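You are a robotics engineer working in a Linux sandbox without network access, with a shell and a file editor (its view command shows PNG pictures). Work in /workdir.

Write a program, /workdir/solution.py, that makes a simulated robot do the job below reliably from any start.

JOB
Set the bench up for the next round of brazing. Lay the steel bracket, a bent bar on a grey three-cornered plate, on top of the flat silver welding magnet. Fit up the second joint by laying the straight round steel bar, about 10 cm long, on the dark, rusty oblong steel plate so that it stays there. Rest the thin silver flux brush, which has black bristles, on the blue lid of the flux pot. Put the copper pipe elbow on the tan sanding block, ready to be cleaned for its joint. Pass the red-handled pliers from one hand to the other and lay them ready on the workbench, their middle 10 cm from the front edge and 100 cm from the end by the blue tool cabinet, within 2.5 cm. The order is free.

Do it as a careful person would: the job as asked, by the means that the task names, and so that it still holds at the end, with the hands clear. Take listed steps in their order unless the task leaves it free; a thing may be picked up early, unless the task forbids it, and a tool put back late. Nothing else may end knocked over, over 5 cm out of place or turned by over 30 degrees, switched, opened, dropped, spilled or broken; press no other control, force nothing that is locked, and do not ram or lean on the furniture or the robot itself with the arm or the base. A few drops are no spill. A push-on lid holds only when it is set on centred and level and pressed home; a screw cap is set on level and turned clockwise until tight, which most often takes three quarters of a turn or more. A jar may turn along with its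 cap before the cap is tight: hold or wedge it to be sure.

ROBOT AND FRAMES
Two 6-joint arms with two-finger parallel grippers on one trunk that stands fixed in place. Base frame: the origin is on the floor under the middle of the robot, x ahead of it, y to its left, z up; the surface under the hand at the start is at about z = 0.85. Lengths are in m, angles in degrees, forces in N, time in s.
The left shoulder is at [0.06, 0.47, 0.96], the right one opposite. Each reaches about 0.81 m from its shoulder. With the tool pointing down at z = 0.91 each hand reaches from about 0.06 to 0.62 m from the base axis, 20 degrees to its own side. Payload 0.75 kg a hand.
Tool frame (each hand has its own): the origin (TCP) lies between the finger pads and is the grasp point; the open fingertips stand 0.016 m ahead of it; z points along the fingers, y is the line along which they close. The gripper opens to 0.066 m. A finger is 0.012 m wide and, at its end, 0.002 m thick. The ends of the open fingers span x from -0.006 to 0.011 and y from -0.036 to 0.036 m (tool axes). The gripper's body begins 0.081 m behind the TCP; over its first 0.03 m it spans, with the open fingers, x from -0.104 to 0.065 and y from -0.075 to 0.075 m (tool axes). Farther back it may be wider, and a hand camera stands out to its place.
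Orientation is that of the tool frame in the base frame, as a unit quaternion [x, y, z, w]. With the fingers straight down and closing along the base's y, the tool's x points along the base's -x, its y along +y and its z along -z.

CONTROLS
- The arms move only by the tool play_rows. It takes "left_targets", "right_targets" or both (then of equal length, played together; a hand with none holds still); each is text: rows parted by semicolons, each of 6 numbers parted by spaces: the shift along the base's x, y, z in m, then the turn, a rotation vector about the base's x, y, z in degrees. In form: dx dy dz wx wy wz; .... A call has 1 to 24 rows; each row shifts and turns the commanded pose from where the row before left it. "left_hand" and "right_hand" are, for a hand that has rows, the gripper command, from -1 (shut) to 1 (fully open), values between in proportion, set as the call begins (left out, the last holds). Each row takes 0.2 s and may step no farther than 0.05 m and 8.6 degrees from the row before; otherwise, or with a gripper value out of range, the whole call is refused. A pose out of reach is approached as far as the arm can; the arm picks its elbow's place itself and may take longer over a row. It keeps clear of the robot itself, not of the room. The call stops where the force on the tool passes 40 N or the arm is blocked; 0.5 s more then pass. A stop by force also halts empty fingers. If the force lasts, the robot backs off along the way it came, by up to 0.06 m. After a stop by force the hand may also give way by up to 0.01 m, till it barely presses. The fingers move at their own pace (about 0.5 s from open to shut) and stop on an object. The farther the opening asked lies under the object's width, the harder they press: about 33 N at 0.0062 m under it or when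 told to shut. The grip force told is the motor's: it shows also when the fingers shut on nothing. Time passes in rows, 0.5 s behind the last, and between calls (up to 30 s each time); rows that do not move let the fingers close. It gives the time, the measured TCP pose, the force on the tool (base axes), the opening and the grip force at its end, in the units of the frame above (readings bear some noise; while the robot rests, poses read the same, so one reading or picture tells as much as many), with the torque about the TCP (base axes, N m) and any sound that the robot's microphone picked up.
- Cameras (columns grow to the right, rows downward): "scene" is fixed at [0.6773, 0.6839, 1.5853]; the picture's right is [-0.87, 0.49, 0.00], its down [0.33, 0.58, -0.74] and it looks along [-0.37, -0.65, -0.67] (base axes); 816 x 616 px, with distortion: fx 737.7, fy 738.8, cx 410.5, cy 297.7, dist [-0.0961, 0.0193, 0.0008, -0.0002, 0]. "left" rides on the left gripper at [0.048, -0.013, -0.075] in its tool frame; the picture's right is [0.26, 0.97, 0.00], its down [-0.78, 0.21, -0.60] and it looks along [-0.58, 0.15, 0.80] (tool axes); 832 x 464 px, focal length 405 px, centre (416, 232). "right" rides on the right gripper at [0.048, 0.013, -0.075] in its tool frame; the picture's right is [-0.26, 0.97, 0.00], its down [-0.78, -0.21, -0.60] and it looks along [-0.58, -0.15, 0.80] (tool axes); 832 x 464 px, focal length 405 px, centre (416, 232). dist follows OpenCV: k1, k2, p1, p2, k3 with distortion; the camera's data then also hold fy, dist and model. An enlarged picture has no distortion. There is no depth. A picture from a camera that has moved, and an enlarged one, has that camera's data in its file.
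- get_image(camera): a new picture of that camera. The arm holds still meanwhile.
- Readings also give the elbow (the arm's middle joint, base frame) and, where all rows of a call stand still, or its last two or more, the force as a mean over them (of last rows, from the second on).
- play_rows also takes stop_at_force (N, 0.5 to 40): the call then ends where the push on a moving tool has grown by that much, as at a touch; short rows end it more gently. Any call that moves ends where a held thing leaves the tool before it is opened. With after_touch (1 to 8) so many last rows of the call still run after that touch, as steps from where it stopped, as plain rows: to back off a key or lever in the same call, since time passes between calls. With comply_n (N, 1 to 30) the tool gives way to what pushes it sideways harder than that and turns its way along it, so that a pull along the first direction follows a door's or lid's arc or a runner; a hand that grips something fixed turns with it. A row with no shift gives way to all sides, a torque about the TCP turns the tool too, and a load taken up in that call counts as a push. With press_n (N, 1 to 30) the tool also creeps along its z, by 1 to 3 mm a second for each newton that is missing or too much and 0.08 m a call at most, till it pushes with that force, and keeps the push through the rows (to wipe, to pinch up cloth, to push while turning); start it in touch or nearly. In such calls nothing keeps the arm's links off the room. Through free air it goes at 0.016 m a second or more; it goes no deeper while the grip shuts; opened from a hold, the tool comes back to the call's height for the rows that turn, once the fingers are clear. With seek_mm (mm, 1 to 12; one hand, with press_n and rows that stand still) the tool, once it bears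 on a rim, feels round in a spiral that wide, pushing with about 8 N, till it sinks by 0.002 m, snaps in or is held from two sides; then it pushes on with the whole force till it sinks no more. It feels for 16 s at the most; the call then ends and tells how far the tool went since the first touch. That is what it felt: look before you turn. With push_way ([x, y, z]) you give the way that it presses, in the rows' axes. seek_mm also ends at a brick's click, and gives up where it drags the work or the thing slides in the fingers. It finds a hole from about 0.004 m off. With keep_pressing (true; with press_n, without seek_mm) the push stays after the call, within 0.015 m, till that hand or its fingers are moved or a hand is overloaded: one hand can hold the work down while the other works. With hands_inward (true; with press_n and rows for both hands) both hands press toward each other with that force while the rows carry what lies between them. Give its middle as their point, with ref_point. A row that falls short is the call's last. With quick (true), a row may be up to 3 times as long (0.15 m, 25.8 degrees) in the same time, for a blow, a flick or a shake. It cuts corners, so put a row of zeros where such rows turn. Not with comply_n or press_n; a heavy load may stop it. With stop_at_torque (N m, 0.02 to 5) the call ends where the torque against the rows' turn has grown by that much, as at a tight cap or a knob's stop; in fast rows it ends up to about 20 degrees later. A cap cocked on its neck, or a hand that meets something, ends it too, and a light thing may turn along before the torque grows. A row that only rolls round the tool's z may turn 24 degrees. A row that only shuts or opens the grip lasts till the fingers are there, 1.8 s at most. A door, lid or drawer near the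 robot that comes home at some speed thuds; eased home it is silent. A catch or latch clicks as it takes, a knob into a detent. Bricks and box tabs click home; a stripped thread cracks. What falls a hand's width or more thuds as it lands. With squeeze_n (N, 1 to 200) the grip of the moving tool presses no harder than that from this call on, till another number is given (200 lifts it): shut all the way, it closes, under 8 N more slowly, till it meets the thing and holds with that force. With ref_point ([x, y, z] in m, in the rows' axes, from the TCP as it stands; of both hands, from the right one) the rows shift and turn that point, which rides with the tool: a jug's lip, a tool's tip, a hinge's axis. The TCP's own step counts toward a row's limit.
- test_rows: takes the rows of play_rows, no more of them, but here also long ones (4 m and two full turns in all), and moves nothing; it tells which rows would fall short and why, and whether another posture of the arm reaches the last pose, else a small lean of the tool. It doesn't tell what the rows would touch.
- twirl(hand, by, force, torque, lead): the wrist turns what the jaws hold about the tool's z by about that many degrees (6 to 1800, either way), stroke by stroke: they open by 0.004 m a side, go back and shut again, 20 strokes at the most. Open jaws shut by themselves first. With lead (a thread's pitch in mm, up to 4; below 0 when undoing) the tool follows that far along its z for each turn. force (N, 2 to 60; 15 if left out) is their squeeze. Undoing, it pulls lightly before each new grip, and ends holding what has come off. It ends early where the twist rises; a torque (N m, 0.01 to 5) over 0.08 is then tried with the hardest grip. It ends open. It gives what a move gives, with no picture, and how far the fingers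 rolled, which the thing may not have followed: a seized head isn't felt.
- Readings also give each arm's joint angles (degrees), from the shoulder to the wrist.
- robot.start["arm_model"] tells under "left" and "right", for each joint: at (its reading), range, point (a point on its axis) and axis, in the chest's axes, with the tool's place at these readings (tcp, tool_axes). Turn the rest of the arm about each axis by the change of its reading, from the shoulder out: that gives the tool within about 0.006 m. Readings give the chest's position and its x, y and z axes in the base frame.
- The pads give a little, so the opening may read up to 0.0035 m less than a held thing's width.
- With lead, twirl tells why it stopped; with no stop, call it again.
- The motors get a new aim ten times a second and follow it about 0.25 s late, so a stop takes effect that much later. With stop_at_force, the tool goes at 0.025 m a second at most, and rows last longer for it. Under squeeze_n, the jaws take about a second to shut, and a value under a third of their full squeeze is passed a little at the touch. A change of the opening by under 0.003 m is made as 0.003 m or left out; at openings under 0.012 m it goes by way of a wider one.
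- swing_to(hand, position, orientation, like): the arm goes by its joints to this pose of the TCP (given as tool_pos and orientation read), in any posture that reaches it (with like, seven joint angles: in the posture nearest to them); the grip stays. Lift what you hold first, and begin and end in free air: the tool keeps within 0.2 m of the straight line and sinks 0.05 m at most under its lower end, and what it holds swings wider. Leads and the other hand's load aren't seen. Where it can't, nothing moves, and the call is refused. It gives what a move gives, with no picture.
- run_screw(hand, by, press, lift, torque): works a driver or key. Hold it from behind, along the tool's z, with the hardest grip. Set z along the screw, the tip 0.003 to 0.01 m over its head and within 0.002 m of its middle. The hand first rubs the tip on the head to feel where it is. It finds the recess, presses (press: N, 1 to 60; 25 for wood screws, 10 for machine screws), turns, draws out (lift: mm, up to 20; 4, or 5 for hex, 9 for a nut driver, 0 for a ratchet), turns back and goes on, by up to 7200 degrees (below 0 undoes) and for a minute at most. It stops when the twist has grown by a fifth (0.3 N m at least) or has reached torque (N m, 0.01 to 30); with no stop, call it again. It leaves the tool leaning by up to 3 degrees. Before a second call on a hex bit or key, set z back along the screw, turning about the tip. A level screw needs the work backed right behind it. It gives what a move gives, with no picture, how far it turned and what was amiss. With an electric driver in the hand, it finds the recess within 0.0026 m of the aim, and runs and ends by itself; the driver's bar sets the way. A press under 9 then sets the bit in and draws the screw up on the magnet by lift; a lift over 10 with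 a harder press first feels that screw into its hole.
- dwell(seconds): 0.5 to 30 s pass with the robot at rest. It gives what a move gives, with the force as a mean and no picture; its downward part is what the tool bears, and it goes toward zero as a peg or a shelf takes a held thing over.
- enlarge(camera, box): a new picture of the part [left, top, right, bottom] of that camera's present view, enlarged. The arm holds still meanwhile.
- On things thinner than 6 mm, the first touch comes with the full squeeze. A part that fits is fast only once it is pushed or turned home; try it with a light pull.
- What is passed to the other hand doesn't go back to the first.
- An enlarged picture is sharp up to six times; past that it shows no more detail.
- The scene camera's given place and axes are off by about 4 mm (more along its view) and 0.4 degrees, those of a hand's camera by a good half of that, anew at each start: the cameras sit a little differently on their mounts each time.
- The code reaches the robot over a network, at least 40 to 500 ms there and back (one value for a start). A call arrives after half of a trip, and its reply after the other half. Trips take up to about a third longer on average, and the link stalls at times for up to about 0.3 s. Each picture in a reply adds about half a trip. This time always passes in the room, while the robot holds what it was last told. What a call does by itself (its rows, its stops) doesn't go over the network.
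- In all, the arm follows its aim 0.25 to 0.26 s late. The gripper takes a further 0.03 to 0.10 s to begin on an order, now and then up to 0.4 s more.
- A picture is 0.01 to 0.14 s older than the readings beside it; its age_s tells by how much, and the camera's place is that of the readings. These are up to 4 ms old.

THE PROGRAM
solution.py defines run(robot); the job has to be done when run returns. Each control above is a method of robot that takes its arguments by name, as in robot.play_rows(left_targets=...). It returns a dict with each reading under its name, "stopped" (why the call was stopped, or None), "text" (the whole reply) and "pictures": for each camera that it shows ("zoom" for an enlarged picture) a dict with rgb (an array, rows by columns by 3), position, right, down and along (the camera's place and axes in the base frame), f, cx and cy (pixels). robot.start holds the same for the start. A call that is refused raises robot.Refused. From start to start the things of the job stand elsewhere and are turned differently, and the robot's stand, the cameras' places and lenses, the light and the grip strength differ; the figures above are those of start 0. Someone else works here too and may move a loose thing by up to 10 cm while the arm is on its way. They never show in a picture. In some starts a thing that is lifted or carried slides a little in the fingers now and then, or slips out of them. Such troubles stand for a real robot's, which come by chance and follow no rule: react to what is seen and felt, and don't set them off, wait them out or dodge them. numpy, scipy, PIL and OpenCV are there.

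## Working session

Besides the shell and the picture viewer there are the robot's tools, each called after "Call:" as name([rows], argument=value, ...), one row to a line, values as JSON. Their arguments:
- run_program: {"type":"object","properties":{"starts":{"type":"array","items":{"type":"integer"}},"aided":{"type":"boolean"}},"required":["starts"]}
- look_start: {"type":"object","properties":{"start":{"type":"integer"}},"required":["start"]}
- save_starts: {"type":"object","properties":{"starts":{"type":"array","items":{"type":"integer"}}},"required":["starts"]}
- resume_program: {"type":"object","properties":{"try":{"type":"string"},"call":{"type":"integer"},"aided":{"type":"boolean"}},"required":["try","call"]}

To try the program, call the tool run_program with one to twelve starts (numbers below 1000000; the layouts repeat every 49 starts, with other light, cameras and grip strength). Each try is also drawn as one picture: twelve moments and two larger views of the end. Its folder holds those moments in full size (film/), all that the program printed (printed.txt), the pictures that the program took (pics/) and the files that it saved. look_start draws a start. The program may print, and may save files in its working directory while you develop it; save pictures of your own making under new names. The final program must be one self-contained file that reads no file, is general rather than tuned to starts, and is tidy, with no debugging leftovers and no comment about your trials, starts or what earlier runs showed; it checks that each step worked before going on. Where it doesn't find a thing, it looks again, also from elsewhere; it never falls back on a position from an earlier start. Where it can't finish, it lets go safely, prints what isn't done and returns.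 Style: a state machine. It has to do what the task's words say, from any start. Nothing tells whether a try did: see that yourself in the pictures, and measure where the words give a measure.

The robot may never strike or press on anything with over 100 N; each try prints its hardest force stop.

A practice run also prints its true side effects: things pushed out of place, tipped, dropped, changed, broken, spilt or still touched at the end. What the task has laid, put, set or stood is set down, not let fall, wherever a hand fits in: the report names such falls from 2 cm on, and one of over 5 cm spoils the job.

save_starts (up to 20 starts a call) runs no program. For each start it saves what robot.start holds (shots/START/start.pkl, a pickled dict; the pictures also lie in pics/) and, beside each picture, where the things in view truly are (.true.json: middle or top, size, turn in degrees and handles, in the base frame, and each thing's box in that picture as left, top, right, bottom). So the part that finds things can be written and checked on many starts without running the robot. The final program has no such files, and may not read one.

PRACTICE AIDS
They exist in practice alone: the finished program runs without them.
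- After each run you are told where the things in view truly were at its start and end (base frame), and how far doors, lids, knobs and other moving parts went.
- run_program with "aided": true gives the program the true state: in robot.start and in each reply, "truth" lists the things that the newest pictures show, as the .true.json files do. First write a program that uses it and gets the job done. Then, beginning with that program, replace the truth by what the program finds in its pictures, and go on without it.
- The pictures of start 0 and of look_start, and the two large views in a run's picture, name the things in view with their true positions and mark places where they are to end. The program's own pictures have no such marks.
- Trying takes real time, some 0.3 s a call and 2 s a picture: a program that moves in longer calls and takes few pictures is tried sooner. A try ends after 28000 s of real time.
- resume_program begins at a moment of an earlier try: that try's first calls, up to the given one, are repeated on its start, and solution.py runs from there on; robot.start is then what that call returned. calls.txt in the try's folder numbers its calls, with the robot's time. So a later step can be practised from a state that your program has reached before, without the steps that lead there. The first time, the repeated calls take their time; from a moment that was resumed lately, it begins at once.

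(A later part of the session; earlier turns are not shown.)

```bash
cd /workdir && cat src/p1_vision.py
```

```text
"""Sets a brazing bench up with two arms.

The fixed camera gives a map of the bench as seen from above, in which the things are found by
their outlines and colours. The hand cameras are matched to the wood grain of that map, which
tells where the hands truly are. A state machine then surveys, plans, picks, passes, lays down
and checks each thing, and does again what has not worked.
"""
import itertools
from dataclasses import dataclass, field

import cv2
import numpy as np
from scipy.spatial import cKDTree
from scipy.spatial.transform import Rotation

MM = 0.001
BENCH_Z = 0.85
UP = np.array([0.0, 0.0, 1.0])
STAR = np.array([(np.cos(angle), np.sin(angle), 0.0) for angle in np.radians(np.arange(0, 360, 45))])
MAP_AREA = (0.10, 1.00, -0.76, 1.00)        # x from, x to, y from, y to
WORK_AREA = (0.16, 0.82, -0.62, 0.56)


# ---------------------------------------------------------------------------------------------
# Geometry. A pose is a 4 x 4 matrix; a twist is a shift and a rotation vector in base axes.

def spin(axis, degrees):
    return Rotation.from_euler(axis, degrees, degrees=True).as_matrix()


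def frame(position=(0.0, 0.0, 0.0), axes=np.eye(3)):
    pose = np.eye(4)
    pose[:3, :3], pose[:3, 3] = axes, position
    return pose


def lying(x, y, z, yaw):
    return frame((x, y, z), spin("z", yaw))


def yaw_of(pose):
    return np.degrees(np.arctan2(pose[1, 0], pose[0, 0]))


def wrap(degrees, period=360.0):
    return (degrees + period / 2) % period - period / 2


def unit(vectors):
    return vectors / np.maximum(np.linalg.norm(vectors, axis=-1, keepdims=True), 1e-9)


def carry(pose, points):
    return np.asarray(points) @ pose[:3, :3].T + pose[:3, 3]


def shifted(pose, shift):
    return frame(pose[:3, 3] + shift, pose[:3, :3])


def nudged(pose, twist, pivot=None):
    """The pose turned about the pivot (its own origin if none is given) and shifted."""
    pivot = pose[:3, 3] if pivot is None else pivot
    turn = Rotation.from_rotvec(twist[3:]).as_matrix()
    return frame(pivot + turn @ (pose[:3, 3] - pivot) + twist[:3], turn @ pose[:3, :3])


def twist_between(start, end):
    turn = Rotation.from_matrix(end[:3, :3] @ start[:3, :3].T).as_rotvec()
    return np.r_[end[:3, 3] - start[:3, 3], turn]


def around(point, radius):
    return point[0] - radius, point[0] + radius, point[1] - radius, point[1] + radius


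def ramp(value, zero, one):
    return np.clip((value - zero) / (one - zero), 0.0, 1.0)


# ---------------------------------------------------------------------------------------------
# Pictures. A tone is (lightness, redness, yellowness): log colours, less those of the bench.

def colour_match(tone, colour):
    """How well tones fit a named colour, from 0 to 1."""
    light, red, yellow = np.moveaxis(tone, -1, 0)
    warm = red + yellow
    if colour == "steel":
        return ramp(warm, -0.11, -0.22) * ramp(warm, -0.72, -0.60) * ramp(light, -0.95, -0.65)
    if colour == "dull":
        return ramp(warm, -0.12, -0.25) * ramp(warm, -0.76, -0.64) * ramp(light, 0.45, 0.15)
    if colour == "pale":
        return ramp(warm, -0.02, -0.12) * ramp(light, 0.10, 0.28)
    if colour == "black":
        return ramp(light, -0.30, -0.55) * ramp(warm, 0.0, -0.12)
    if colour == "blue":
        return ramp(warm, -0.54, -0.66)
    if colour == "tan":
        return ramp(yellow, 0.07, 0.15) * ramp(red, 0.17, 0.08)
    if colour == "red":
        return ramp(red, 0.14, 0.28) * ramp(yellow, 0.17, 0.09)
    if colour == "copper":
        return np.maximum(ramp(warm, 0.08, 0.24) * ramp(red, -0.04, 0.08) * ramp(yellow, 0.02, 0.09),
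                          0.7 * ramp(light, 0.35, 0.55) * ramp(warm, -0.3, -0.15))
    if colour == "orange":
        return ramp(red, 0.24, 0.38) * ramp(yellow, 0.06, 0.14)
    return (ramp(np.abs(light + 0.05), 0.60, 0.50) * ramp(np.abs(red - 0.02), 0.20, 0.16)
            * ramp(np.abs(yellow - 0.03), 0.13, 0.10))


class View:
    """A picture as tones, with the pixels that show the room and the camera's pose and lens."""

    def __init__(self, tone, seen, pose, lens, distortion=None):
        self.tone, self.seen, self.pose = tone, seen, pose
        self.lens, self.distortion = lens, distortion

    @classmethod
    def of(cls, picture, blur):
        logs = np.log(cv2.GaussianBlur(picture["rgb"].astype(np.float32), (0, 0), blur) + 4)
        tone = np.dstack([logs[..., 1], logs[..., 0] - logs[..., 1], logs[..., 1] - logs[..., 2]])
        few = tone[::3, ::3].reshape(-1, 3)
        wood = ((few > (4.1, 0.09, 0.03)) & (few < (5.5, 0.38, 0.24))).all(1)
        tone -= np.median(few[wood], 0) if wood.mean() > 0.02 else np.float32([4.85, 0.25, 0.11])
        axes = np.array([picture["right"], picture["down"], picture["along"]]).T
        pose = frame(picture["position"], Rotation.from_matrix(axes).as_matrix())
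        lens = picture["f"], picture.get("fy", picture["f"]), picture["cx"], picture["cy"]
        return cls(tone, np.ones(tone.shape[:2], np.float32), pose, lens, picture.get("dist"))

    @property
    def position(self):
        return self.pose[:3, 3]

    def at(self, pose):
        return View(self.tone, self.seen, pose, self.lens, self.distortion)

    def project(self, points):
        local = (points - self.position) @ self.pose[:3, :3]
        depth = np.maximum(local[..., 2], 1e-3)
        x, y = local[..., 0] / depth, local[..., 1] / depth
        if self.distortion is not None:
            k1, k2, p1, p2, k3 = self.distortion
            r2 = np.minimum(x * x + y * y, 1.5)
            gain = 1 + r2 * (k1 + r2 * (k2 + r2 * k3))
            x, y = (x * gain + 2 * p1 * x * y + p2 * (r2 + 2 * x * x),
                    y * gain + 2 * p2 * x * y + p1 * (r2 + 2 * y * y))
        fx, fy, cx, cy = self.lens
        return np.stack([fx * x + cx, fy * y + cy], -1).clip(-9999, 9999)

    def spot(self, pixels, z=BENCH_Z):
        """Where the rays through these pixels meet a level plane."""
        fx, fy, cx, cy = self.lens
        slopes = (np.asarray(pixels, float) - (cx, cy)) / (fx, fy)
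        rays = np.concatenate([slopes, np.ones_like(slopes[..., :1])], -1) @ self.pose[:3, :3].T
        return self.position + rays * (z - self.position[2]) / np.minimum(rays[..., 2:], -0.05)

    def sample(self, points):
        """The tones at a two-dimensional array of points, and whether they are seen."""
        pixels = self.project(points).astype(np.float32) - 0.5
        tone = cv2.remap(self.tone, pixels, None, cv2.INTER_LINEAR)
        return tone, cv2.remap(self.seen, pixels, None, cv2.INTER_LINEAR) > 0.99

    def points(self, z=BENCH_Z):
        rows, columns = np.indices(self.seen.shape) + 0.5
        return self.spot(np.dstack([columns, rows]), z)

    def from_above(self, area, step, z=BENCH_Z):
        """The picture of a camera in the same place that looks straight down; rows run along x."""
        x, y, height = self.position - (area[0], area[2], z)
        size = round((area[1] - area[0]) / step), round((area[3] - area[2]) / step)
        pose = frame(self.position, [[0, 1, 0], [1, 0, 0], [0, 0, -1]])
        top = View(None, np.zeros(size), pose, (height / step, height / step, y / step, x / step))
        points = top.points(z)
        top.tone, seen = self.sample(points)
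        steep = height > 0.3 * np.linalg.norm(points - self.position, axis=-1)
        top.seen = (seen & steep).astype(np.float32)
        return top

    def without(self, solids, margin):
        """The view with the outlines of these convex sets of points struck out."""
        hidden = np.zeros(self.seen.shape, np.uint8)
        for points in solids:
            ahead = (points - self.position) @ self.pose[:3, 2] > 0.004
            if ahead.sum() > 2:
                outline = cv2.convexHull(self.project(points[ahead]).round().astype(np.int32))
                cv2.fillConvexPoly(hidden, outline, 1)
        hidden = cv2.dilate(hidden, np.ones((2 * margin + 1,) * 2, np.uint8))
        return View(self.tone, self.seen * (hidden == 0), self.pose, self.lens, self.distortion)

    def wood(self):
        return (colour_match(self.tone, "wood") > 0.5) & (self.seen > 0)

    def match_exposure(self, other):
        """Shifts the tones so that the bare bench looks as it does in the other view."""
        rows, columns = np.indices(self.seen.shape)[:, ::6, ::6] + 0.5
        tone, seen = other.sample(self.spot(np.dstack([columns, rows])))
        both = seen & self.wood()[::6, ::6] & (colour_match(tone, "wood") > 0.5)
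        if both.sum() > 300:
            self.tone = self.tone + np.median((tone - self.tone[::6, ::6])[both], 0)

    def paste(self, other):
        """Takes over what another picture from the same place shows."""
        tone, seen = other.sample(self.points())
        self.tone[seen], self.seen[seen] = tone[seen], 1.0

    def edge(self, area, axis, outward):
        """Where the wood ends in a long straight line on the way along x (0) or y (1), or None."""
        top = self.from_above(area, MM)
        glow, wood, seen = (np.moveaxis(np.float32(image), axis, 1)[:, ::outward].copy()
                            for image in (top.tone @ (1, 3, 0), top.wood(), top.seen))
        offsets = np.arange(-12, 13)[None]
        within, beyond = (offsets < 0) & (offsets > -5), offsets > 1
        drop = (cv2.filter2D(glow, -1, within / 4) - cv2.dilate(glow, np.uint8(beyond))).clip(0, 2)
        known = cv2.erode(seen, np.uint8(offsets > -5), borderValue=0)
        votes = known * cv2.filter2D(wood, -1, within / 4) * (ramp(drop, 0.05, 0.3) + drop / 20)
        shares = []
        for slope in np.radians(np.arange(-4, 4.1, 0.5)):
            shear = np.float32([[1, slope, -slope * len(seen) / 2], [0, 1, 0]])
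            total, count = (cv2.warpAffine(image, shear, seen.shape[::-1]).sum(0) for image in (votes, known))
            shares.append(total / np.maximum(count, 110))
        shares = np.max(shares, 0)
        return area[2 * axis + (outward < 0)] + outward * shares.argmax() * MM if shares.max() > 0.7 else None


@dataclass
class Fix:
    """A view at its true pose, how much of it agrees with the map, and the pose's covariance."""
    view: View
    area: float
    share: float
    spread: np.ndarray


class Grain:
    """The bench's wood grain, against which a hand camera finds its own pose."""

    STEPS = (2 * MM, 1 * MM)
    CELL = 16 * MM

    def __init__(self, top):
        self.levels = []
        for step in self.STEPS:
            pattern, known = self.pattern(top.from_above(MAP_AREA, step))
            slopes = [cv2.Sobel(pattern, -1, a, b, scale=1 / (8 * step)) for a, b in ((0, 1), (1, 0))]
            self.levels.append((pattern, slopes, known.astype(np.float32)))

    @staticmethod
    def pattern(top):
        """The fine structure of lightness and redness, of even strength, and where it is known."""
        known = cv2.erode(top.wood().astype(np.uint8), np.ones((3, 3), np.uint8)) > 0
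        weight = known.astype(np.float32)[..., None]

        def smooth(image, sigma):
            total = cv2.GaussianBlur(weight, (0, 0), sigma)[..., None]
            return cv2.GaussianBlur(image * weight, (0, 0), sigma) / (total + 1e-3)

        detail = (smooth(top.tone[..., :2], 1.0) - smooth(top.tone[..., :2], 5.5)) * weight
        usual = np.sqrt((detail ** 2).sum((0, 1)) / max(known.sum(), 1))
        strength = np.sqrt(smooth(detail ** 2, 9.0)) + 0.5 * usual + 1e-6
        return np.clip(detail / strength, -2, 2).astype(np.float32), known

    @staticmethod
    def area_seen(view):
        height = view.position[2] - BENCH_Z
        middle = view.spot((view.lens[2], 0.5 * view.lens[3])) - view.position
        middle *= min(1.0, 1.2 * height / np.hypot(*middle[:2]))
        return around(view.position + middle, np.clip(1.1 * height, 0.10, 0.20))

    def slide(self, view):
        """The level shift that fits the view best to the map, and how well it does."""
        step, reach = self.STEPS[0], 18
        area = self.area_seen(view)
        pattern, _ = self.pattern(view.from_above(area, step))
        origin = np.float32([[1, 0, reach - (area[2] - MAP_AREA[2]) / step],
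                             [0, 1, reach - (area[0] - MAP_AREA[0]) / step]])
        size = pattern.shape[1] + 2 * reach, pattern.shape[0] + 2 * reach
        fit = cv2.matchTemplate(cv2.warpAffine(self.levels[0][0], origin, size), pattern, cv2.TM_CCORR)
        row, column = np.unravel_index(fit.argmax(), fit.shape)
        return fit.max() / ((pattern ** 2).sum() + 500), np.array([row - reach, column - reach, 0]) * step

    def refine(self, view, level):
        """Gauss-Newton on the camera's pose."""
        step = self.STEPS[level]
        known_pattern, slopes, known = self.levels[level]
        top = view.from_above(self.area_seen(view), step)
        pattern, shown = self.pattern(top)
        shown &= np.indices(shown.shape).sum(0) % 2 == 0
        thinning = shown.sum() // 15000 + 1
        points, pattern = top.points()[shown][::thinning], pattern[shown][::thinning]
        if len(points) < 300:
            return Fix(view, 0.0, 0.0, None)
        cells = np.unique((points[:, :2] // self.CELL) @ (1000, 1), return_inverse=True)[1]
        sights, pose = (points - view.position) @ view.pose[:3, :3], view.pose
        for _ in range(12):
            rays = sights @ pose[:3, :3].T
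            rays *= (BENCH_Z - pose[2, 3]) / np.minimum(rays[:, 2:], -1e-3)
            pixels = ((pose[:2, 3] + rays[:, :2] - MAP_AREA[::2]) / step - 0.5)[None, :, ::-1]
            there, along_x, along_y, valid = (
                cv2.remap(image, pixels.astype(np.float32), None, cv2.INTER_LINEAR)[0]
                for image in (known_pattern, *slopes, known))
            valid = valid > 0.99
            cross, own, other = (np.bincount(cells, (a * b).sum(1) * valid)
                                 for a, b in ((pattern, there), (pattern, pattern), (there, there)))
            agreement = (cross / np.sqrt(own * other + 25))[cells]
            weight = valid * (0.05 + ramp(agreement, 0.2, 0.6))
            along_z = -(along_x * rays[:, :1] + along_y * rays[:, 1:2]) / rays[:, 2:]
            slope = np.stack([along_x, along_y, along_z], -1)
            jacobian = np.concatenate([slope, np.cross(rays[:, None], slope)], -1).reshape(-1, 6)
            weighted = jacobian.T * np.repeat(weight, 2)
            firmness = weighted @ jacobian + np.diag([1e6] * 3 + [4e4] * 3)
            twist = np.linalg.solve(firmness, weighted @ (pattern - there).ravel())
            pose = nudged(pose, 1.4 * twist)
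            if np.abs(twist[:3]).max() < 0.03 * step:
                break
        good = (valid & (agreement > 0.6)).sum()
        return Fix(view.at(pose), good * 2 * thinning * step ** 2, good / max(valid.sum(), 1),
                   100 * np.linalg.inv(firmness))

    def register(self, view, pivot, doubt):
        """A fix for the view, or None. It may be turned by `doubt` degrees about the pivot."""
        count = int(np.clip(np.ceil(doubt / 2.5), 1, 3))
        tilts = 2.5 * np.arange(-count, count + 1)
        for turns in ([(0, 0, 0)], itertools.product(tilts, tilts, 1.6 * tilts[count - 1:count + 2])):
            guesses = [view.at(nudged(view.pose, np.r_[0, 0, 0, np.radians(turn)], pivot)) for turn in turns]
            fits = [self.slide(guess) for guess in guesses]
            best = int(np.argmax([fit[0] for fit in fits]))
            fix = self.refine(view.at(shifted(guesses[best].pose, fits[best][1])), 0)
            for level in (0, 1, 1):
                fix = self.refine(fix.view, level)
            if fix.area > 30e-4 and fix.share > 0.55:
                return fix
        return None


# ---------------------------------------------------------------------------------------------
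# Shapes, in mm in the thing's own frame: the origin lies under its middle, on what bears it.

@dataclass
class Part:
    """Stretches of an outline, four probes to each, and balls (x, y, z, radius) that fill it."""
    colour: str
    points: np.ndarray
    along: np.ndarray       # a rod's direction: its outline lies beside the axis as it is seen
    outward: np.ndarray     # the fixed direction across a slab's edge or a rod's end
    inner: np.ndarray
    outer: np.ndarray
    weight: np.ndarray
    mate: np.ndarray        # how many stretches on the one lies that has to show with it
    balls: np.ndarray


def probes_along(corners, spacing):
    """Evenly spaced points and directions along a line of corners, in groups of four."""
    run = np.r_[0, np.cumsum(np.linalg.norm(np.diff(corners, axis=0), axis=1))]
    count = 4 * max(1, round(run[-1] / (4 * spacing)))
    marks = np.linspace(0, run[-1], count + 1)
    ends = np.stack([np.interp(marks, run, axis) for axis in corners.T], -1)
    return ((ends[1:] + ends[:-1]) / 2).reshape(-1, 4, 3), unit(np.diff(ends, axis=0)).reshape(-1, 4, 3)


def rod(colour, corners, radius, ends=(), spacing=2.5, sides=(1, -1), paired=False):
    """A round bar. If its sides are paired, a stretch counts only as far as both of them show."""
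    corners, radius = np.array(corners, float) * MM, radius * MM
    points, along = probes_along(corners, spacing * MM)
    ones, inner = np.ones(len(points)), radius - 2 * MM if radius > 5 * MM else 0.3 * radius
    rows = [(points, side * along, 0 * along, ones * inner, ones * (radius + 1.5 * MM), ones * spacing / 2.5,
             ones * side * len(points) * paired) for side in sides]
    for end in ends:
        outward = along[end, end] * (1 if end else -1)
        across = np.linspace(-0.4, 0.4, 4)[:, None] * radius * np.cross(UP, outward)
        rows.append(((corners[end] + across)[None], np.zeros((1, 4, 3)), np.tile(outward, (1, 4, 1)),
                     [-2.5 * MM], [2.5 * MM + 0.4 * radius], [2.0], [0]))
    axis = probes_along(corners, 2.5 * MM)[0].reshape(-1, 3)
    return Part(colour, *(np.concatenate(column) for column in zip(*rows)),
                np.c_[axis, np.full(len(axis), radius)])


def slab(colour, corners, top, spacing=2.5):
    """A flat top with its corners given counter-clockwise."""
    corners = np.c_[corners, np.full(len(corners), top)] * MM
    points, along = probes_along(np.r_[corners, corners[:1]], spacing * MM)
    outline, count = (corners[:, :2] / MM).astype(np.float32), len(points)
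    (x0, y0), (x1, y1) = outline.min(0), outline.max(0)
    inside = [(x, y, top) for x in np.arange(x0, x1, 2 * spacing) for y in np.arange(y0, y1, 2 * spacing)
              if cv2.pointPolygonTest(outline, (float(x), float(y)), False) > 0]
    filling = np.r_[points.reshape(-1, 3), np.array(inside) * MM]
    return Part(colour, points, 0 * along, np.cross(along, UP), np.full(count, -2 * MM),
                np.full(count, 2 * MM), np.ones(count), np.zeros(count), np.c_[filling, np.zeros(len(filling))])


def oblong(length, width):
    return np.array([(-1, -1), (1, -1), (1, 1), (-1, 1)]) * (length / 2, width / 2)


def circle(radius):
    angles = np.radians(np.arange(0, 360, 15))
    return radius * np.c_[np.cos(angles), np.sin(angles)]


def at_height(z, corners):
    return [(x, y, z) for x, y in corners]


@dataclass
class Grip:
    """A place for the fingertips, the direction in which they close and the width found there."""
    point: tuple
    closing: float
    width: float
    opening: float
    cost: float = 0.0


@dataclass(eq=False)
class Shape:
    name: str
    parts: list
    top: float              # height, in m
    level: float            # height at which it is searched for, in m
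    period: float = 360.0   # it looks the same after this turn
    middle: tuple = (0, 0)  # the point that is laid on, or that is laid on it
    grips: list = field(default_factory=list)
    droop: float = 0.0      # how far it may hang down, per distance from the fingers
    flare: float = 0.0      # how much wider it is taken to be per height, above 0.2 m

    def __post_init__(self):
        for key in ("points", "along", "outward", "inner", "outer", "weight", "mate", "balls"):
            setattr(self, key, np.concatenate([getattr(part, key) for part in self.parts]))
        self.mate = self.mate.astype(int) + np.arange(len(self.mate))
        self.colours = np.concatenate([[part.colour] * len(part.weight) for part in self.parts])
        self.radius = np.hypot(*self.balls[:, :2].T).max() + self.balls[:, 3].max()
        self.middle = np.r_[self.middle, 0] * MM
        self.half = round(self.radius / MM) + 60
        free = np.ones((2 * self.half + 1,) * 2, np.uint8)
        for part in self.parts:
            balls = (part.balls / MM + (self.half, self.half, 0, 0)).round().astype(np.int32)
            if not balls[:, 3].any():
                cv2.fillConvexPoly(free, cv2.convexHull(balls[:, :2].copy()), 0)
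            for x, y, _, radius in balls.tolist():
                cv2.circle(free, (x, y), radius, 0, -1)
        outside, inside = (cv2.distanceTransform(mask, cv2.DIST_L2, 5) for mask in (free, 1 - free))
        self.distances = (outside - inside).T * MM

    def beside(self, pose, points):
        """How far points lie outside the thing's footprint; below 0 they lie within it."""
        local = (points - pose[:3, 3]) @ pose[:3, :2] / MM
        cells = local.round().clip(-self.half, self.half).astype(int)
        beyond = np.linalg.norm(local - cells, axis=-1) * MM
        return self.distances[cells[:, 0] + self.half, cells[:, 1] + self.half] + beyond

    def gaps(self, pose, points):
        """How far points are from the column in which the thing lies."""
        height = points[:, 2] - pose[2, 3]
        beside = self.beside(pose, points) - self.flare * np.maximum(height - 0.2, 0)
        above = height - self.top
        return np.where(np.minimum(beside, above) > 0, np.hypot(beside, above), np.maximum(beside, above))

    def solids(self, pose):
        """Convex sets of points that cover the thing."""
        covers = []
        for part in self.parts:
            corners = (part.balls[:, None, :3] + part.balls[:, None, 3:] * STAR).reshape(-1, 3) * (1, 1, 0)
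            covers.append(carry(pose, np.r_[corners, corners + self.top * UP]))
        return covers

    def evidence(self, view, poses):
        """For each pose and stretch of outline: how clearly it shows, and whether it is in view."""
        turn = poses[:, :3, :3].transpose(0, 2, 1)
        points, along, outward = (array.reshape(-1, 3) @ turn
                                  for array in (self.points, self.along, self.outward))
        points = points + poses[:, None, :3, 3]
        outward = outward + unit(np.cross(along, points - view.position))
        tones, shown = [], True
        for offset in (self.inner, self.outer):
            tone, seen = view.sample(points + outward * np.repeat(offset, 4)[:, None])
            tones.append(tone.reshape(len(poses), -1, 4, 3).mean(2))
            shown = shown & seen.reshape(len(poses), -1, 4).all(2)
        contrast = np.linalg.norm((tones[0] - tones[1]) * (1.0, 2.5, 3.0), axis=-1)
        fill = np.zeros_like(contrast)
        for colour in set(self.colours):
            mine = self.colours == colour
            fill[:, mine] = colour_match(tones[0][:, mine], colour)
        clearness = contrast / (contrast + 0.25) * (0.2 + 0.8 * fill) + 1e-6
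        return 2 / (1 / clearness + 1 / clearness[:, self.mate]), shown & shown[:, self.mate]

    def rate(self, views, poses):
        """Merit for choosing among poses, mean clearness and the share of the outline in view."""
        total, shown = 0.0, 1e-6
        for view in views:
            clearness, seen = self.evidence(view, poses)
            total, shown = total + (clearness * seen) @ self.weight, shown + seen @ self.weight
        return (total - 0.3 * shown) / self.weight.sum(), total / shown, shown / self.weight.sum()

    def fit(self, views, pose, reach, twists=None):
        """The best pose near the given one; it may move by mixtures of the unit twists."""
        if twists is None:
            twists = np.array([[1, 0, 0, 0, 0, 0], [0, 1, 0, 0, 0, 0], [0, 0, 0, 0, 0, 1 / self.radius]])
        step = 2 * MM
        count = max(1, round(reach / step))
        while step > 0.2 * MM:
            moves = np.array(list(itertools.product(range(-count, count + 1), repeat=len(twists))))
            moves = moves[np.argsort(np.abs(moves).sum(1))] * step @ twists
            poses = np.tile(pose, (len(moves), 1, 1))
            poses[:, :3, :3] = Rotation.from_rotvec(moves[:, 3:]).as_matrix() @ pose[:3, :3]
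            poses[:, :3, 3] += moves[:, :3]
            merit, clearness, share = self.rate(views, poses)
            best = merit.argmax()
            pose, count = poses[best], 1
            step *= 0.85 if best else 0.5
        return Sighting(pose, merit[best], clearness[best], share[best])

    def candidates(self, view, area, z, count):
        """Poses on a level plane at which the thing's main colour has about its outline."""
        step, part = 2 * MM, self.parts[0]
        top = view.from_above(area, step, z + self.level)
        colour = cv2.GaussianBlur(colour_match(top.tone, part.colour) * top.seen, (0, 0), 0.7)
        mine = self.colours == part.colour
        across = (self.outward + np.cross(self.along, UP))[mine]
        inner = self.points[mine] + across * self.inner[mine, None, None]
        outer = self.points[mine] + across * (self.outer[mine, None, None] + 4 * MM)
        half = int(self.radius / step) + 6
        yaws = np.arange(0, self.period, np.clip(np.degrees(5 * MM / self.radius), 3, 10))
        fits = []
        for yaw in yaws:
            kernel = np.zeros((2 * half + 1,) * 2, np.float32)
            for points, sign in ((inner, 1.0), (outer, -0.8)):
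                cells = (points.reshape(-1, 3) @ spin("z", yaw).T / step).round().astype(int) + half
                np.add.at(kernel, (cells[:, 0], cells[:, 1]), sign / len(cells))
            fits.append(cv2.filter2D(colour, -1, kernel, borderType=cv2.BORDER_CONSTANT))
        fits, places, found = np.array(fits), top.points(z + self.level), []
        while len(found) < count and fits.max() > 0.15:
            turn, row, column = np.unravel_index(fits.argmax(), fits.shape)
            found.append(lying(*places[row, column, :2], z, yaws[turn]))
            alike = np.abs(wrap(yaws - yaws[turn], self.period)) < 25
            fits[alike, max(row - 8, 0):row + 9, max(column - 8, 0):column + 9] = 0
        return found

    def search(self, views, area, z=BENCH_Z, count=8):
        """The best sighting within an area, or None."""
        poses = [pose for view in views for pose in self.candidates(view, area, z, count)]
        sightings = [self.fit(views, pose, 4 * MM) for pose in poses]
        return max(sightings, key=lambda sighting: sighting.merit, default=None)


@dataclass
class Sighting:
    pose: np.ndarray
    merit: float
    clearness: float
    share: float


BRACKET = Shape(
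    "bracket",
    [rod("dull", at_height(6, [(-5, 43), (21.6, 35.6), (39.6, 29), (53, 20.3), (60, 11.9), (62, 4.4),
                               (59, -3.2), (51.6, -8.6), (30.6, -16), (0.6, -28), (-30, -39)]), 3.5),
     slab("dull", [(-64.5, 52.4), (-63, 25.4), (-56.4, -10.7), (-46.5, -42), (-39.3, -53.3),
                   (-23.4, -9.2), (-4, 44)], 3)],
    top=11 * MM, level=5 * MM, middle=(-6, 4),
    grips=[Grip((3, 41), 77, 7, 24), Grip((0, -29), 111.5, 7, 24, 9.0)], droop=0.8)
BAR = Shape(
    "round bar", [rod("steel", at_height(3, [(-49.5, 0), (49.5, 0)]), 3, (0, -1), 6, paired=True)],
    top=6 * MM, level=3 * MM, period=180,
    grips=[Grip((0, 0), 90, 6, 26), Grip((-18, 0), 90, 6, 26, 1.0), Grip((18, 0), 90, 6, 26, 1.0)])
BRUSH = Shape(
    "flux brush",
    [rod("steel", at_height(3.5, [(-75, 0), (53, 0)]), 3.5, (0,), 5, paired=True),
     rod("black", at_height(3.5, [(55, 0), (75, 0)]), 4.5, (-1,))],
    top=7 * MM, level=3.5 * MM, middle=(-2, 0),
    grips=[Grip((-2, 0), 90, 7, 26), Grip((-18, 0), 90, 7, 26, 1.0), Grip((14, 0), 90, 7, 26, 1.0)])
ELBOW = Shape(
    "copper elbow",
    [rod("copper", at_height(12.5, [(11.5, 24), (11.5, 3)]), 12.2, spacing=1.3),
     rod("copper", at_height(12.5, [(-3, -11.5), (-24, -11.5)]), 12.2, spacing=1.3),
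     rod("copper", at_height(12.5, [(11.5, 3), (11.3, -1), (10.5, -3.5), (7.7, -7.7), (3.5, -10.5), (1, -11.3),
                                    (-3, -11.5)]), 11, sides=(1,))],
    top=25 * MM, level=12.5 * MM, middle=(1, -1),
    grips=[Grip((11.5, 16), 0, 25, 44), Grip((-16, -11.5), 90, 25, 44)])
PLIERS = Shape(
    "pliers",
    [rod("red", at_height(8, [(-86, 20.5), (-53, 21.3), (-23, 19.2), (14, 14)]), 6.5, (0,)),
     rod("red", at_height(8, [(-86, -20.5), (-53, -21.3), (-23, -19.2), (14, -14)]), 6.5, (0,)),
     slab("steel", [(32, -11), (68, -12), (86, -6.5), (86, 6.5), (68, 12), (32, 11)], 13)],
    top=16 * MM, level=8 * MM, middle=(0, -4),
    grips=[Grip((-10, 0), 90, 50, 66), Grip((-33, 0), 90, 53, 66, 0.3), Grip((-50, 0), 90, 54, 66, 1.5),
           Grip((4, 0), 90, 47, 66), Grip((10, 0), 90, 46, 66, 0.6)])
MAGNET = Shape(
    "welding magnet",
    [slab("steel", [(-69, 48.5), (-41.4, -48.6), (-32.4, -53.4), (68.5, -45.5), (63.9, -2.1),
                    (-17.4, 53.4)], 21)],
    top=21 * MM, level=21 * MM, middle=(-3, -4))
PLATE = Shape("steel plate", [slab("steel", oblong(100, 75), 3)], top=3 * MM, level=3 * MM, period=180)
LID = Shape("flux pot", [slab("blue", circle(36.5), 49)], top=49 * MM, level=49 * MM, period=1)
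BLOCK = Shape("sanding block", [slab("tan", oblong(109, 61), 30)], top=30 * MM, level=30 * MM, period=180)
BRICK = Shape("fire brick", [slab("pale", oblong(230, 114), 64, 4)], top=66 * MM, level=64 * MM, period=180)
TORCH = Shape(
    "gas torch",
    [slab("orange", circle(36), 2), rod("orange", [(0, 0, 5), (0, 0, 45)], 36.5),
     rod("orange", [(0, 0, 160), (0, 0, 225)], 36.5)],
    top=0.48, level=20 * MM, period=1, flare=0.35)
```

```bash
cd /workdir && cat build.sh src/dev.py tools/ed.py tools/devhook.py tools/t_plan.py tools/loads.py tools/calls.py; ls runs; ls tools
```

```text
#!/bin/sh
# build.sh [dev]: joins the parts into solution.py
cd /workdir; cat src/p1_vision.py src/p2_motion.py src/p3_plan.py src/p4_job.py > solution.py
[ "$1" = dev ] && cat src/dev.py >> solution.py
cat src/p1_vision.py src/p2_motion.py src/p3_plan.py src/p4_job.py > tools/sol.py
python3 -c "import ast;ast.parse(open('/workdir/solution.py').read())"; wc -l solution.py


# ---- dev hook ----
import pickle as _pickle, time as _time, os as _os, sys as _sys
_sys.path.insert(0, '/workdir/tools')
import devhook as _devhook
_plain_run = run
def run(robot):
    _devhook.run(globals(), _plain_run, robot)
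V,M,P,J=['/workdir/src/'+x for x in('p1_vision.py','p2_motion.py','p3_plan.py','p4_job.py')]
def sub(p,old,new):
    s=open(p).read(); assert s.count(old)>=1,(p,old); open(p,'w').write(s.replace(old,new))
def between(p,a,b,new):
    s=open(p).read(); i=s.index(a); j=s.index(b,i); open(p,'w').write(s[:i]+new+s[j:])
"""Dev only: records the calls, logs the program's inner steps, replays a recorded try."""
import pickle, time, os, traceback, numpy as np, cv2
class Recorder:
    def __init__(s, robot):
        s._r=robot; s.start=robot.start; s.Refused=robot.Refused; s.n=0; s.t=0; s.truth={}
        s._f=open('calls.pkl','wb'); pickle.dump(('start',{},robot.start),s._f)
        for t in robot.start.get('truth',[]): s.truth[t['name']]=t
    def __getattr__(s,name):
        fn=getattr(s._r,name)
        def call(**k):
            s.n+=1
            try: r=fn(**k)
            except s.Refused as e: pickle.dump((name,k,str(e)),s._f); raise
            pickle.dump((name,k,r),s._f); s._f.flush(); s.t=r.get('time',s.t)
            for t in r.get('truth') or []: s.truth[t['name']]=t
            return r
        return call
def load(run):
    L=[]
    with open(os.path.join(run,'calls.pkl'),'rb') as f:
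        while True:
            try: L.append(pickle.load(f))
            except EOFError: return L
class Done(BaseException): pass
class Replay:
    class Refused(Exception): pass
    def __init__(s,run,upto=10**9):
        s.L=load(run); s.start=s.L[0][2]; s.n=0; s.t=0; s.upto=upto; s.truth={}
    def __getattr__(s,name):
        def call(**k):
            s.n+=1
            if s.n>=min(len(s.L),s.upto) or s.L[s.n][0]!=name: raise Done(f'replay ends at {s.n}: {name}')
            r=s.L[s.n][2]
            if isinstance(r,str): raise s.Refused(r)
            s.t=r.get('time',s.t)
            for t in r.get('truth') or []: s.truth[t['name']]=t
            return r
        return call
def draw(G,view,items):
    t=view.tone; rgb=np.exp(np.dstack([t[...,0]-t[...,2]-.11,t[...,0],t[...,0]+t[...,1]+.25])+4.85)-4
    im=np.ascontiguousarray((rgb*(.55+.45*view.seen[...,None])).clip(0,255).astype(np.uint8))
    for sh,pose in items:
        p=G['carry'](pose,sh.points.reshape(-1,3)); o=(sh.outward.reshape(-1,3)@pose[:3,:3].T+G['unit'](np.cross(sh.along.reshape(-1,3)@pose[:3,:3].T,p-view.position)))
        p=p+o*np.repeat((sh.inner+sh.outer)/2+.0007*sh.along[:,0].any(1),4)[:,None]
        for u,v in view.project(p[::2]): cv2.circle(im,(int(u),int(v)),1,(0,255,0),-1)
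    return im
def instrument(G,robot,out):
    f=open(os.path.join(out,'log.txt'),'w'); os.makedirs(os.path.join(out,'fit'),exist_ok=True); t0=time.process_time()
    def log(*a): print('%d|'%robot.n,*a,file=f,flush=True)
    G['_log']=log
    mm=lambda v:' '.join('%.1f'%(x*1000) for x in v); dg=lambda v:' '.join('%.1f'%x for x in np.degrees(v))
    P=lambda p:'(%s y%.0f)'%(mm(p[:3,3]-[0,0,.85]),G['yaw_of'](p))
    def wrap(cls,name,after=None,before=None):
        if not hasattr(G[cls],name): return
        old=getattr(G[cls],name)
        def new(self,*a,**k):
            b=before(self,*a,**k) if before else None
            r=old(self,*a,**k)
            if after: after(self,r,b,*a,**k)
            return r
        new.__name__=name; setattr(G[cls],name,new)
    for st in 'map_bench survey search choose measure_bench approach pick hand_over deliver set_down inspect recover finish'.split():
        wrap('Job',st,before=lambda self,st=st:(G.__setitem__('_job',self),G.__setitem__('_state',st),log('== %s t=%.0f cpu=%.0f'%(st,robot.t,time.process_time()-t0))))
    def desc(g):
        p=g.hold; return '%s g%d t%d l%d o%d'%(g.arm.side[0],g.shape.grips.index(g.grip),round(np.degrees(np.arctan2(-p[2,0],-p[2,2]))),round(np.degrees(np.arcsin(p[2,1]))),g.opening*1000)
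    wrap('Job','plan_for',lambda s,r,b,sh:log('plan',sh.name,r and '%.1f %s > %s %s'%(r.cost,desc(r.grasp),r.taker and desc(r.taker),P(r.place))))
    wrap('Job','measure_bench',lambda s,r,b:log('goal',s.planner.goal,'scene err',(s.calibration.values[:6]).round(1)))
    wrap('Job','map_bench',lambda s,r,b:log('front',s.planner.front))
    wrap('View','edge',lambda s,r,b,*a:log(' edge',r))
    wrap('Grain','register',lambda s,r,b,v,p,d:log(' reg doubt %.1f h %.0f'%(d,(v.position[2]-.85)*1000),r and 'area %.0f share %.2f sd %s'%(r.area*1e4,r.share,mm(np.sqrt(np.diag(r.spread))[:3]))))
    wrap('Calibration','learn',lambda s,r,b,arm,c,fix:log(' learn',arm.side[0],r,'moved',mm(G['twist_between'](b,arm.pose)[:3]),'/',dg(G['twist_between'](b,arm.pose)[3:]),' left',mm((fix.view.pose@np.linalg.inv(c)@arm.reading)[:3,3]-arm.pose[:3,3])),lambda s,arm,c,fix:arm.pose)
    wrap('Arm','touch_down',lambda s,r,b,g,*a:log(' touch',s.side[0],'off',mm(s.pose[:3,3]-g[:3,3]),'/',dg(G['twist_between'](g,s.pose)[3:]),'F',s.readings[s.side+'_contact_force'],'calls',robot.n-b),lambda s,g,*a:robot.n)
    wrap('Arm','set_opening',lambda s,r,b,o:log(' grip',s.side[0],'%.0f -> %.1f'%(o*1000,s.width*1000),s.readings[s.side+'_grasp_force']) if o==0 else None)
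    cnt=[0]
    def save(eyes,sh,views,pose):
        for v in views:
            cnt[0]+=1; im=draw(G,v,[(sh,pose)] if pose is not None else [])
            cv2.imwrite(os.path.join(out,'fit','%03d_%03d_%s.jpg'%(robot.n,cnt[0],sh.name.split()[-1])),im)
    def followed(s,r,b,sh,views,*a):
        log(' follow',sh.name,'moved %.1f'%(r*1000),P(s.things[sh])); save(s,sh,views,s.things[sh])
    wrap('Eyes','follow',followed)
    wrap('Eyes','look_again',lambda s,r,b,sh,v:log('  again',sh.name,'c%.2f s%.2f d%.1f'%(r.clearness,r.share,np.linalg.norm((r.pose-s.things[sh])[:3,3])*1000)) if len(v)>1 or v[0].distortion is None or r.clearness<.55 else None)
    wrap('Shape','search',lambda s,r,b,v,area,z=.85,*a:log('  search',s.name,r and 'c%.2f s%.2f m%.2f %s'%(r.clearness,r.share,r.merit,P(r.pose))) if r and r.clearness>.4 else None)
    def fitted(s,r,b,views,pose,reach,twists=None):
        if twists is not None:
            tw=G['twist_between'](pose,r.pose); log(' inhand',s.name,'c%.2f s%.2f'%(r.clearness,r.share),mm(tw[:3]@pose[:3,:3]),'/',dg(tw[3:]@pose[:3,:3])); save(None,s,views,r.pose)
    wrap('Shape','fit',fitted)
    vf=open(os.path.join(out,'views.pkl'),'wb')
    def keep(s,r,b,*a):
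        job=G['_job']; ld=job.load
        pickle.dump(dict(n=robot.n,t00=r.tone[5,5].copy(),seen=np.packbits(r.seen>0),pose=r.pose,things={k.name:v.copy() for k,v in s.things.items()},
            load=ld and (ld.shape.name,ld.arm.side,ld.hold,ld.arm.pose),truth=dict(robot.truth),state=G.get('_state')),vf); vf.flush()
    wrap('Eyes','hand',keep); wrap('Eyes','scene',keep)
    old=G['Mishap'].__init__
    def init(self,*a): log('!! MISHAP',*a); old(self,*a)
    G['Mishap'].__init__=init
def run(G,plain,robot):
    rec=Recorder(robot); instrument(G,rec,'.')
    try: plain(rec)
    except Exception: traceback.print_exc(); G['_log'](traceback.format_exc())
    if G['_job'].planner.goal is not None: print('goal',G['_job'].planner.goal.round(4),'calls',rec.n)
if __name__=='__main__':
    import sys
    src=open(sys.argv[3] if len(sys.argv)>3 else '/workdir/tools/sol.py').read().split('# ---- dev hook')[0]
    import types; m=types.ModuleType('solx'); sys.modules['solx']=m; G=m.__dict__; exec(src,G)
    r=Replay(sys.argv[1],int(sys.argv[2]) if len(sys.argv)>2 else 10**9); os.system('rm -rf /tmp/rp; mkdir -p /tmp/rp'); instrument(G,r,'/tmp/rp')
    try: G['run'](r)
    except Done as e: print(e)
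import sys,time,pickle
from sol import *
from common import truth,start
NAMES={'bracket':'brazed steel bracket','round bar':'round steel bar','flux brush':'flux brush','copper elbow':'copper elbow','pliers':'pliers','welding magnet':'welding magnet','steel plate':'rusty steel plate','flux pot':'flux pot lid','sanding block':'sanding block','fire brick':'fire brick','gas torch':'gas cylinder'}
def desc(g,where):
    p=where@g.hold; return '%s g%d t%d l%d o%d r%d'%(g.arm.side[0],g.shape.grips.index(g.grip),round(np.degrees(np.arctan2(-p[2,0],-p[2,2]))),round(np.degrees(np.arcsin(p[2,1]))),g.opening*1000,g.arm.posture_for(p).angles[5])
def world(s):
    R=start(s); T=truth(s); w=T['workbench top']['top']; T['gas cylinder']=dict(centre=[w[0]+.07,w[1]-.4],yaw=0)
    cal=Calibration(np.array(R['pictures']['scene']['position'])); arms=[Arm(None,h,R,cal) for h in('left','right')]
    P=Planner(arms); P.front=w[0]-.4; P.goal=np.array([w[0]-.3,w[1]-.1,.85])
    for sh in SEARCH_ORDER:
        t=T.get(NAMES[sh.name])
        if t: P.things[sh]=lying(*t['centre'][:2],.85,t['yaw'])
    if PLIERS in P.things: P.things[PLIERS][1,3]+=.008
    return P,arms
if __name__=='__main__':
  for s in map(int,sys.argv[1:]):
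    P,arms=world(s); line=''; t0=time.time()
    for sh in SUPPORTS:
        if sh not in P.things or P.target(sh) is None: line+=' | ?'; continue
        pl=P.plan(sh,arms,P.places(sh)) if sh is not PLIERS else P.plan_passing(sh)
        if sh is not PLIERS and (not pl or pl.cost>10):
            r=P.plan_relay(sh,arms); line+=' | relay %.1f (%s) '%((r.cost,pl and round(pl.cost,1)) if r else (99,None))
            if r and (not pl or r.cost<pl.cost): line+=desc(r.grasp,P.things[sh]); P.things[sh]=r.place; pl=P.plan(sh,arms,P.places(sh))
        if not pl: line+=f' | {sh.name[-4:]} NONE'; continue
        line+=f' | {sh.name[-4:]} {pl.cost:.1f} '+desc(pl.grasp,P.things[sh])
        if pl.taker: line+=' > '+desc(pl.taker,pl.place)+' h%.0f d%.0f'%((pl.meeting[2,3]-.85)*1000,P.between_hands(pl.grasp,pl.taker)*1000)
        P.things[sh]=pl.place
    print(s,line,'%.0fs'%(time.time()-t0),flush=True)
"""loads.py runs...: true pose of the load against the assumed one, at each view with a load"""
import sys,pickle,numpy as np; sys.path.insert(0,'/workdir/tools')
from devhook import load
import sol
NAMES={'bracket':'brazed steel bracket','round bar':None}
def views(run):
    with open(run+'/views.pkl','rb') as f:
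        while True:
            try: yield pickle.load(f)
            except EOFError: return
KEY={'bracket':'bracket','round bar':'bar','flux brush':'brush','copper elbow':'elbow','pliers':'pliers'}
for run in sys.argv[1:]:
    L=load(run); last=None
    for v in views(run):
        if not v['load']: continue
        name,side,hold,pose=v['load']; r={}
        for c in L[:v['n']+1]:
            if isinstance(c[2],dict): r.update(c[2])
        T=[t for t in r.get('truth',[]) if KEY[name] in t['name'] and 'centre' in t and 'offcut' not in t['name']]
        if not T or (last and v['n']-last<3): continue
        last=v['n']; t=T[0]; p=pose@np.linalg.inv(hold)
        sh=[s for s in sol.SUPPORTS if s.name==name][0]
        d=(np.array(t['centre'])-sol.carry(p,[0,0,sh.top/2]))@p[:3,:3]*1000
        tilt=np.degrees(np.arctan2(-hold[2,0],-hold[2,2]))
        print(run[5:],v['n'],name,side[0],'grip(%.0f,%.0f) t%.0f'%(hold[0,3]*1e3,hold[1,3]*1e3,tilt),'F%.0f w%.1f'%(r[side+'_grasp_force'],r[side+'_width']*1e3),'tilt',t['tilt'],'dyaw %.0f'%sol.wrap(t['yaw']-sol.yaw_of(p),180),'d',d.round(0))
import sys; sys.path.insert(0,'/workdir/tools')
from sol import *
from devhook import load
def show(run,a,b):
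    L=load(run); R=dict(L[0][2]); cal=Calibration(np.zeros(3)+[0,0,2]); arms={h:Arm(None,h,R,cal) for h in('left','right')}
    cmd={h:arms[h].reading for h in arms}
    for i,(n,k,r) in enumerate(L[1:],1):
        if n=='swing_to' and not isinstance(r,str):
            R.update(r); cmd[k['hand']]=frame(k['position'],Rotation.from_quat(k['orientation']).as_matrix())
        if n!='play_rows' or isinstance(r,str):
            if a<=i<=b: print(i,n,r if isinstance(r,str) else k.get('camera'))
            continue
        h='left' if 'left_targets' in k else 'right'; rows=np.array([[float(x) for x in row.split()] for row in k[h+'_targets'].split(';')])
        p0=arms[h].reading; R.update(r); A=arms[h]
        for row in rows: cmd[h]=nudged(cmd[h],np.r_[row[:3],np.radians(row[3:])])
        if r['stopped']: cmd[h]=A.reading
        if a<=i<=b:
            f=lambda v,n=1:' '.join('%.*f'%(n,x) for x in v); pc=Posture(A.shoulder,cmd[h])
            print(i,h[0],'n%d'%len(rows),'ask',f(rows.sum(0)[:3]*1000,0),'got',f((A.reading-p0)[:3,3]*1000),'z%.1f'%((A.reading[2,3]-.85)*1000),'lag',f((cmd[h]-A.reading)[:3,3]*1000,0),'ql',f(pc.angles-A.posture.angles),'F',f(r[h+'_contact_force'],0),'sp %.3f/%.3f'%(A.posture.span,pc.span),'w%.1f'%(A.width*1000),(r['stopped'] or '')[:90])
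if __name__=='__main__':
    for i in range(2,len(sys.argv),2): show(sys.argv[1],int(sys.argv[i]),int(sys.argv[i+1]))
003_start6
004_start0
005_start0
006_start0
006_start1
006_start16
006_start6
007_start27
008_start0
009_start0
009_start1
009_start2
010_start0
010_start1
011_start12
011_start2
011_start3
011_start4
011_start5
011_start6
011_start7
011_start8
012_start5
013_start5
014_start5
015_start4
__pycache__
armerr.pkl
armerr.py
calls.py
common.py
cstat.py
devhook.py
ed.py
em.py
lag.py
loads.py
montage.py
rect.py
sol.py
t_detect.py
t_plan.py
tq.py
truemap.pkl
truemap.py
v0.py
v1.py
xl.py
```

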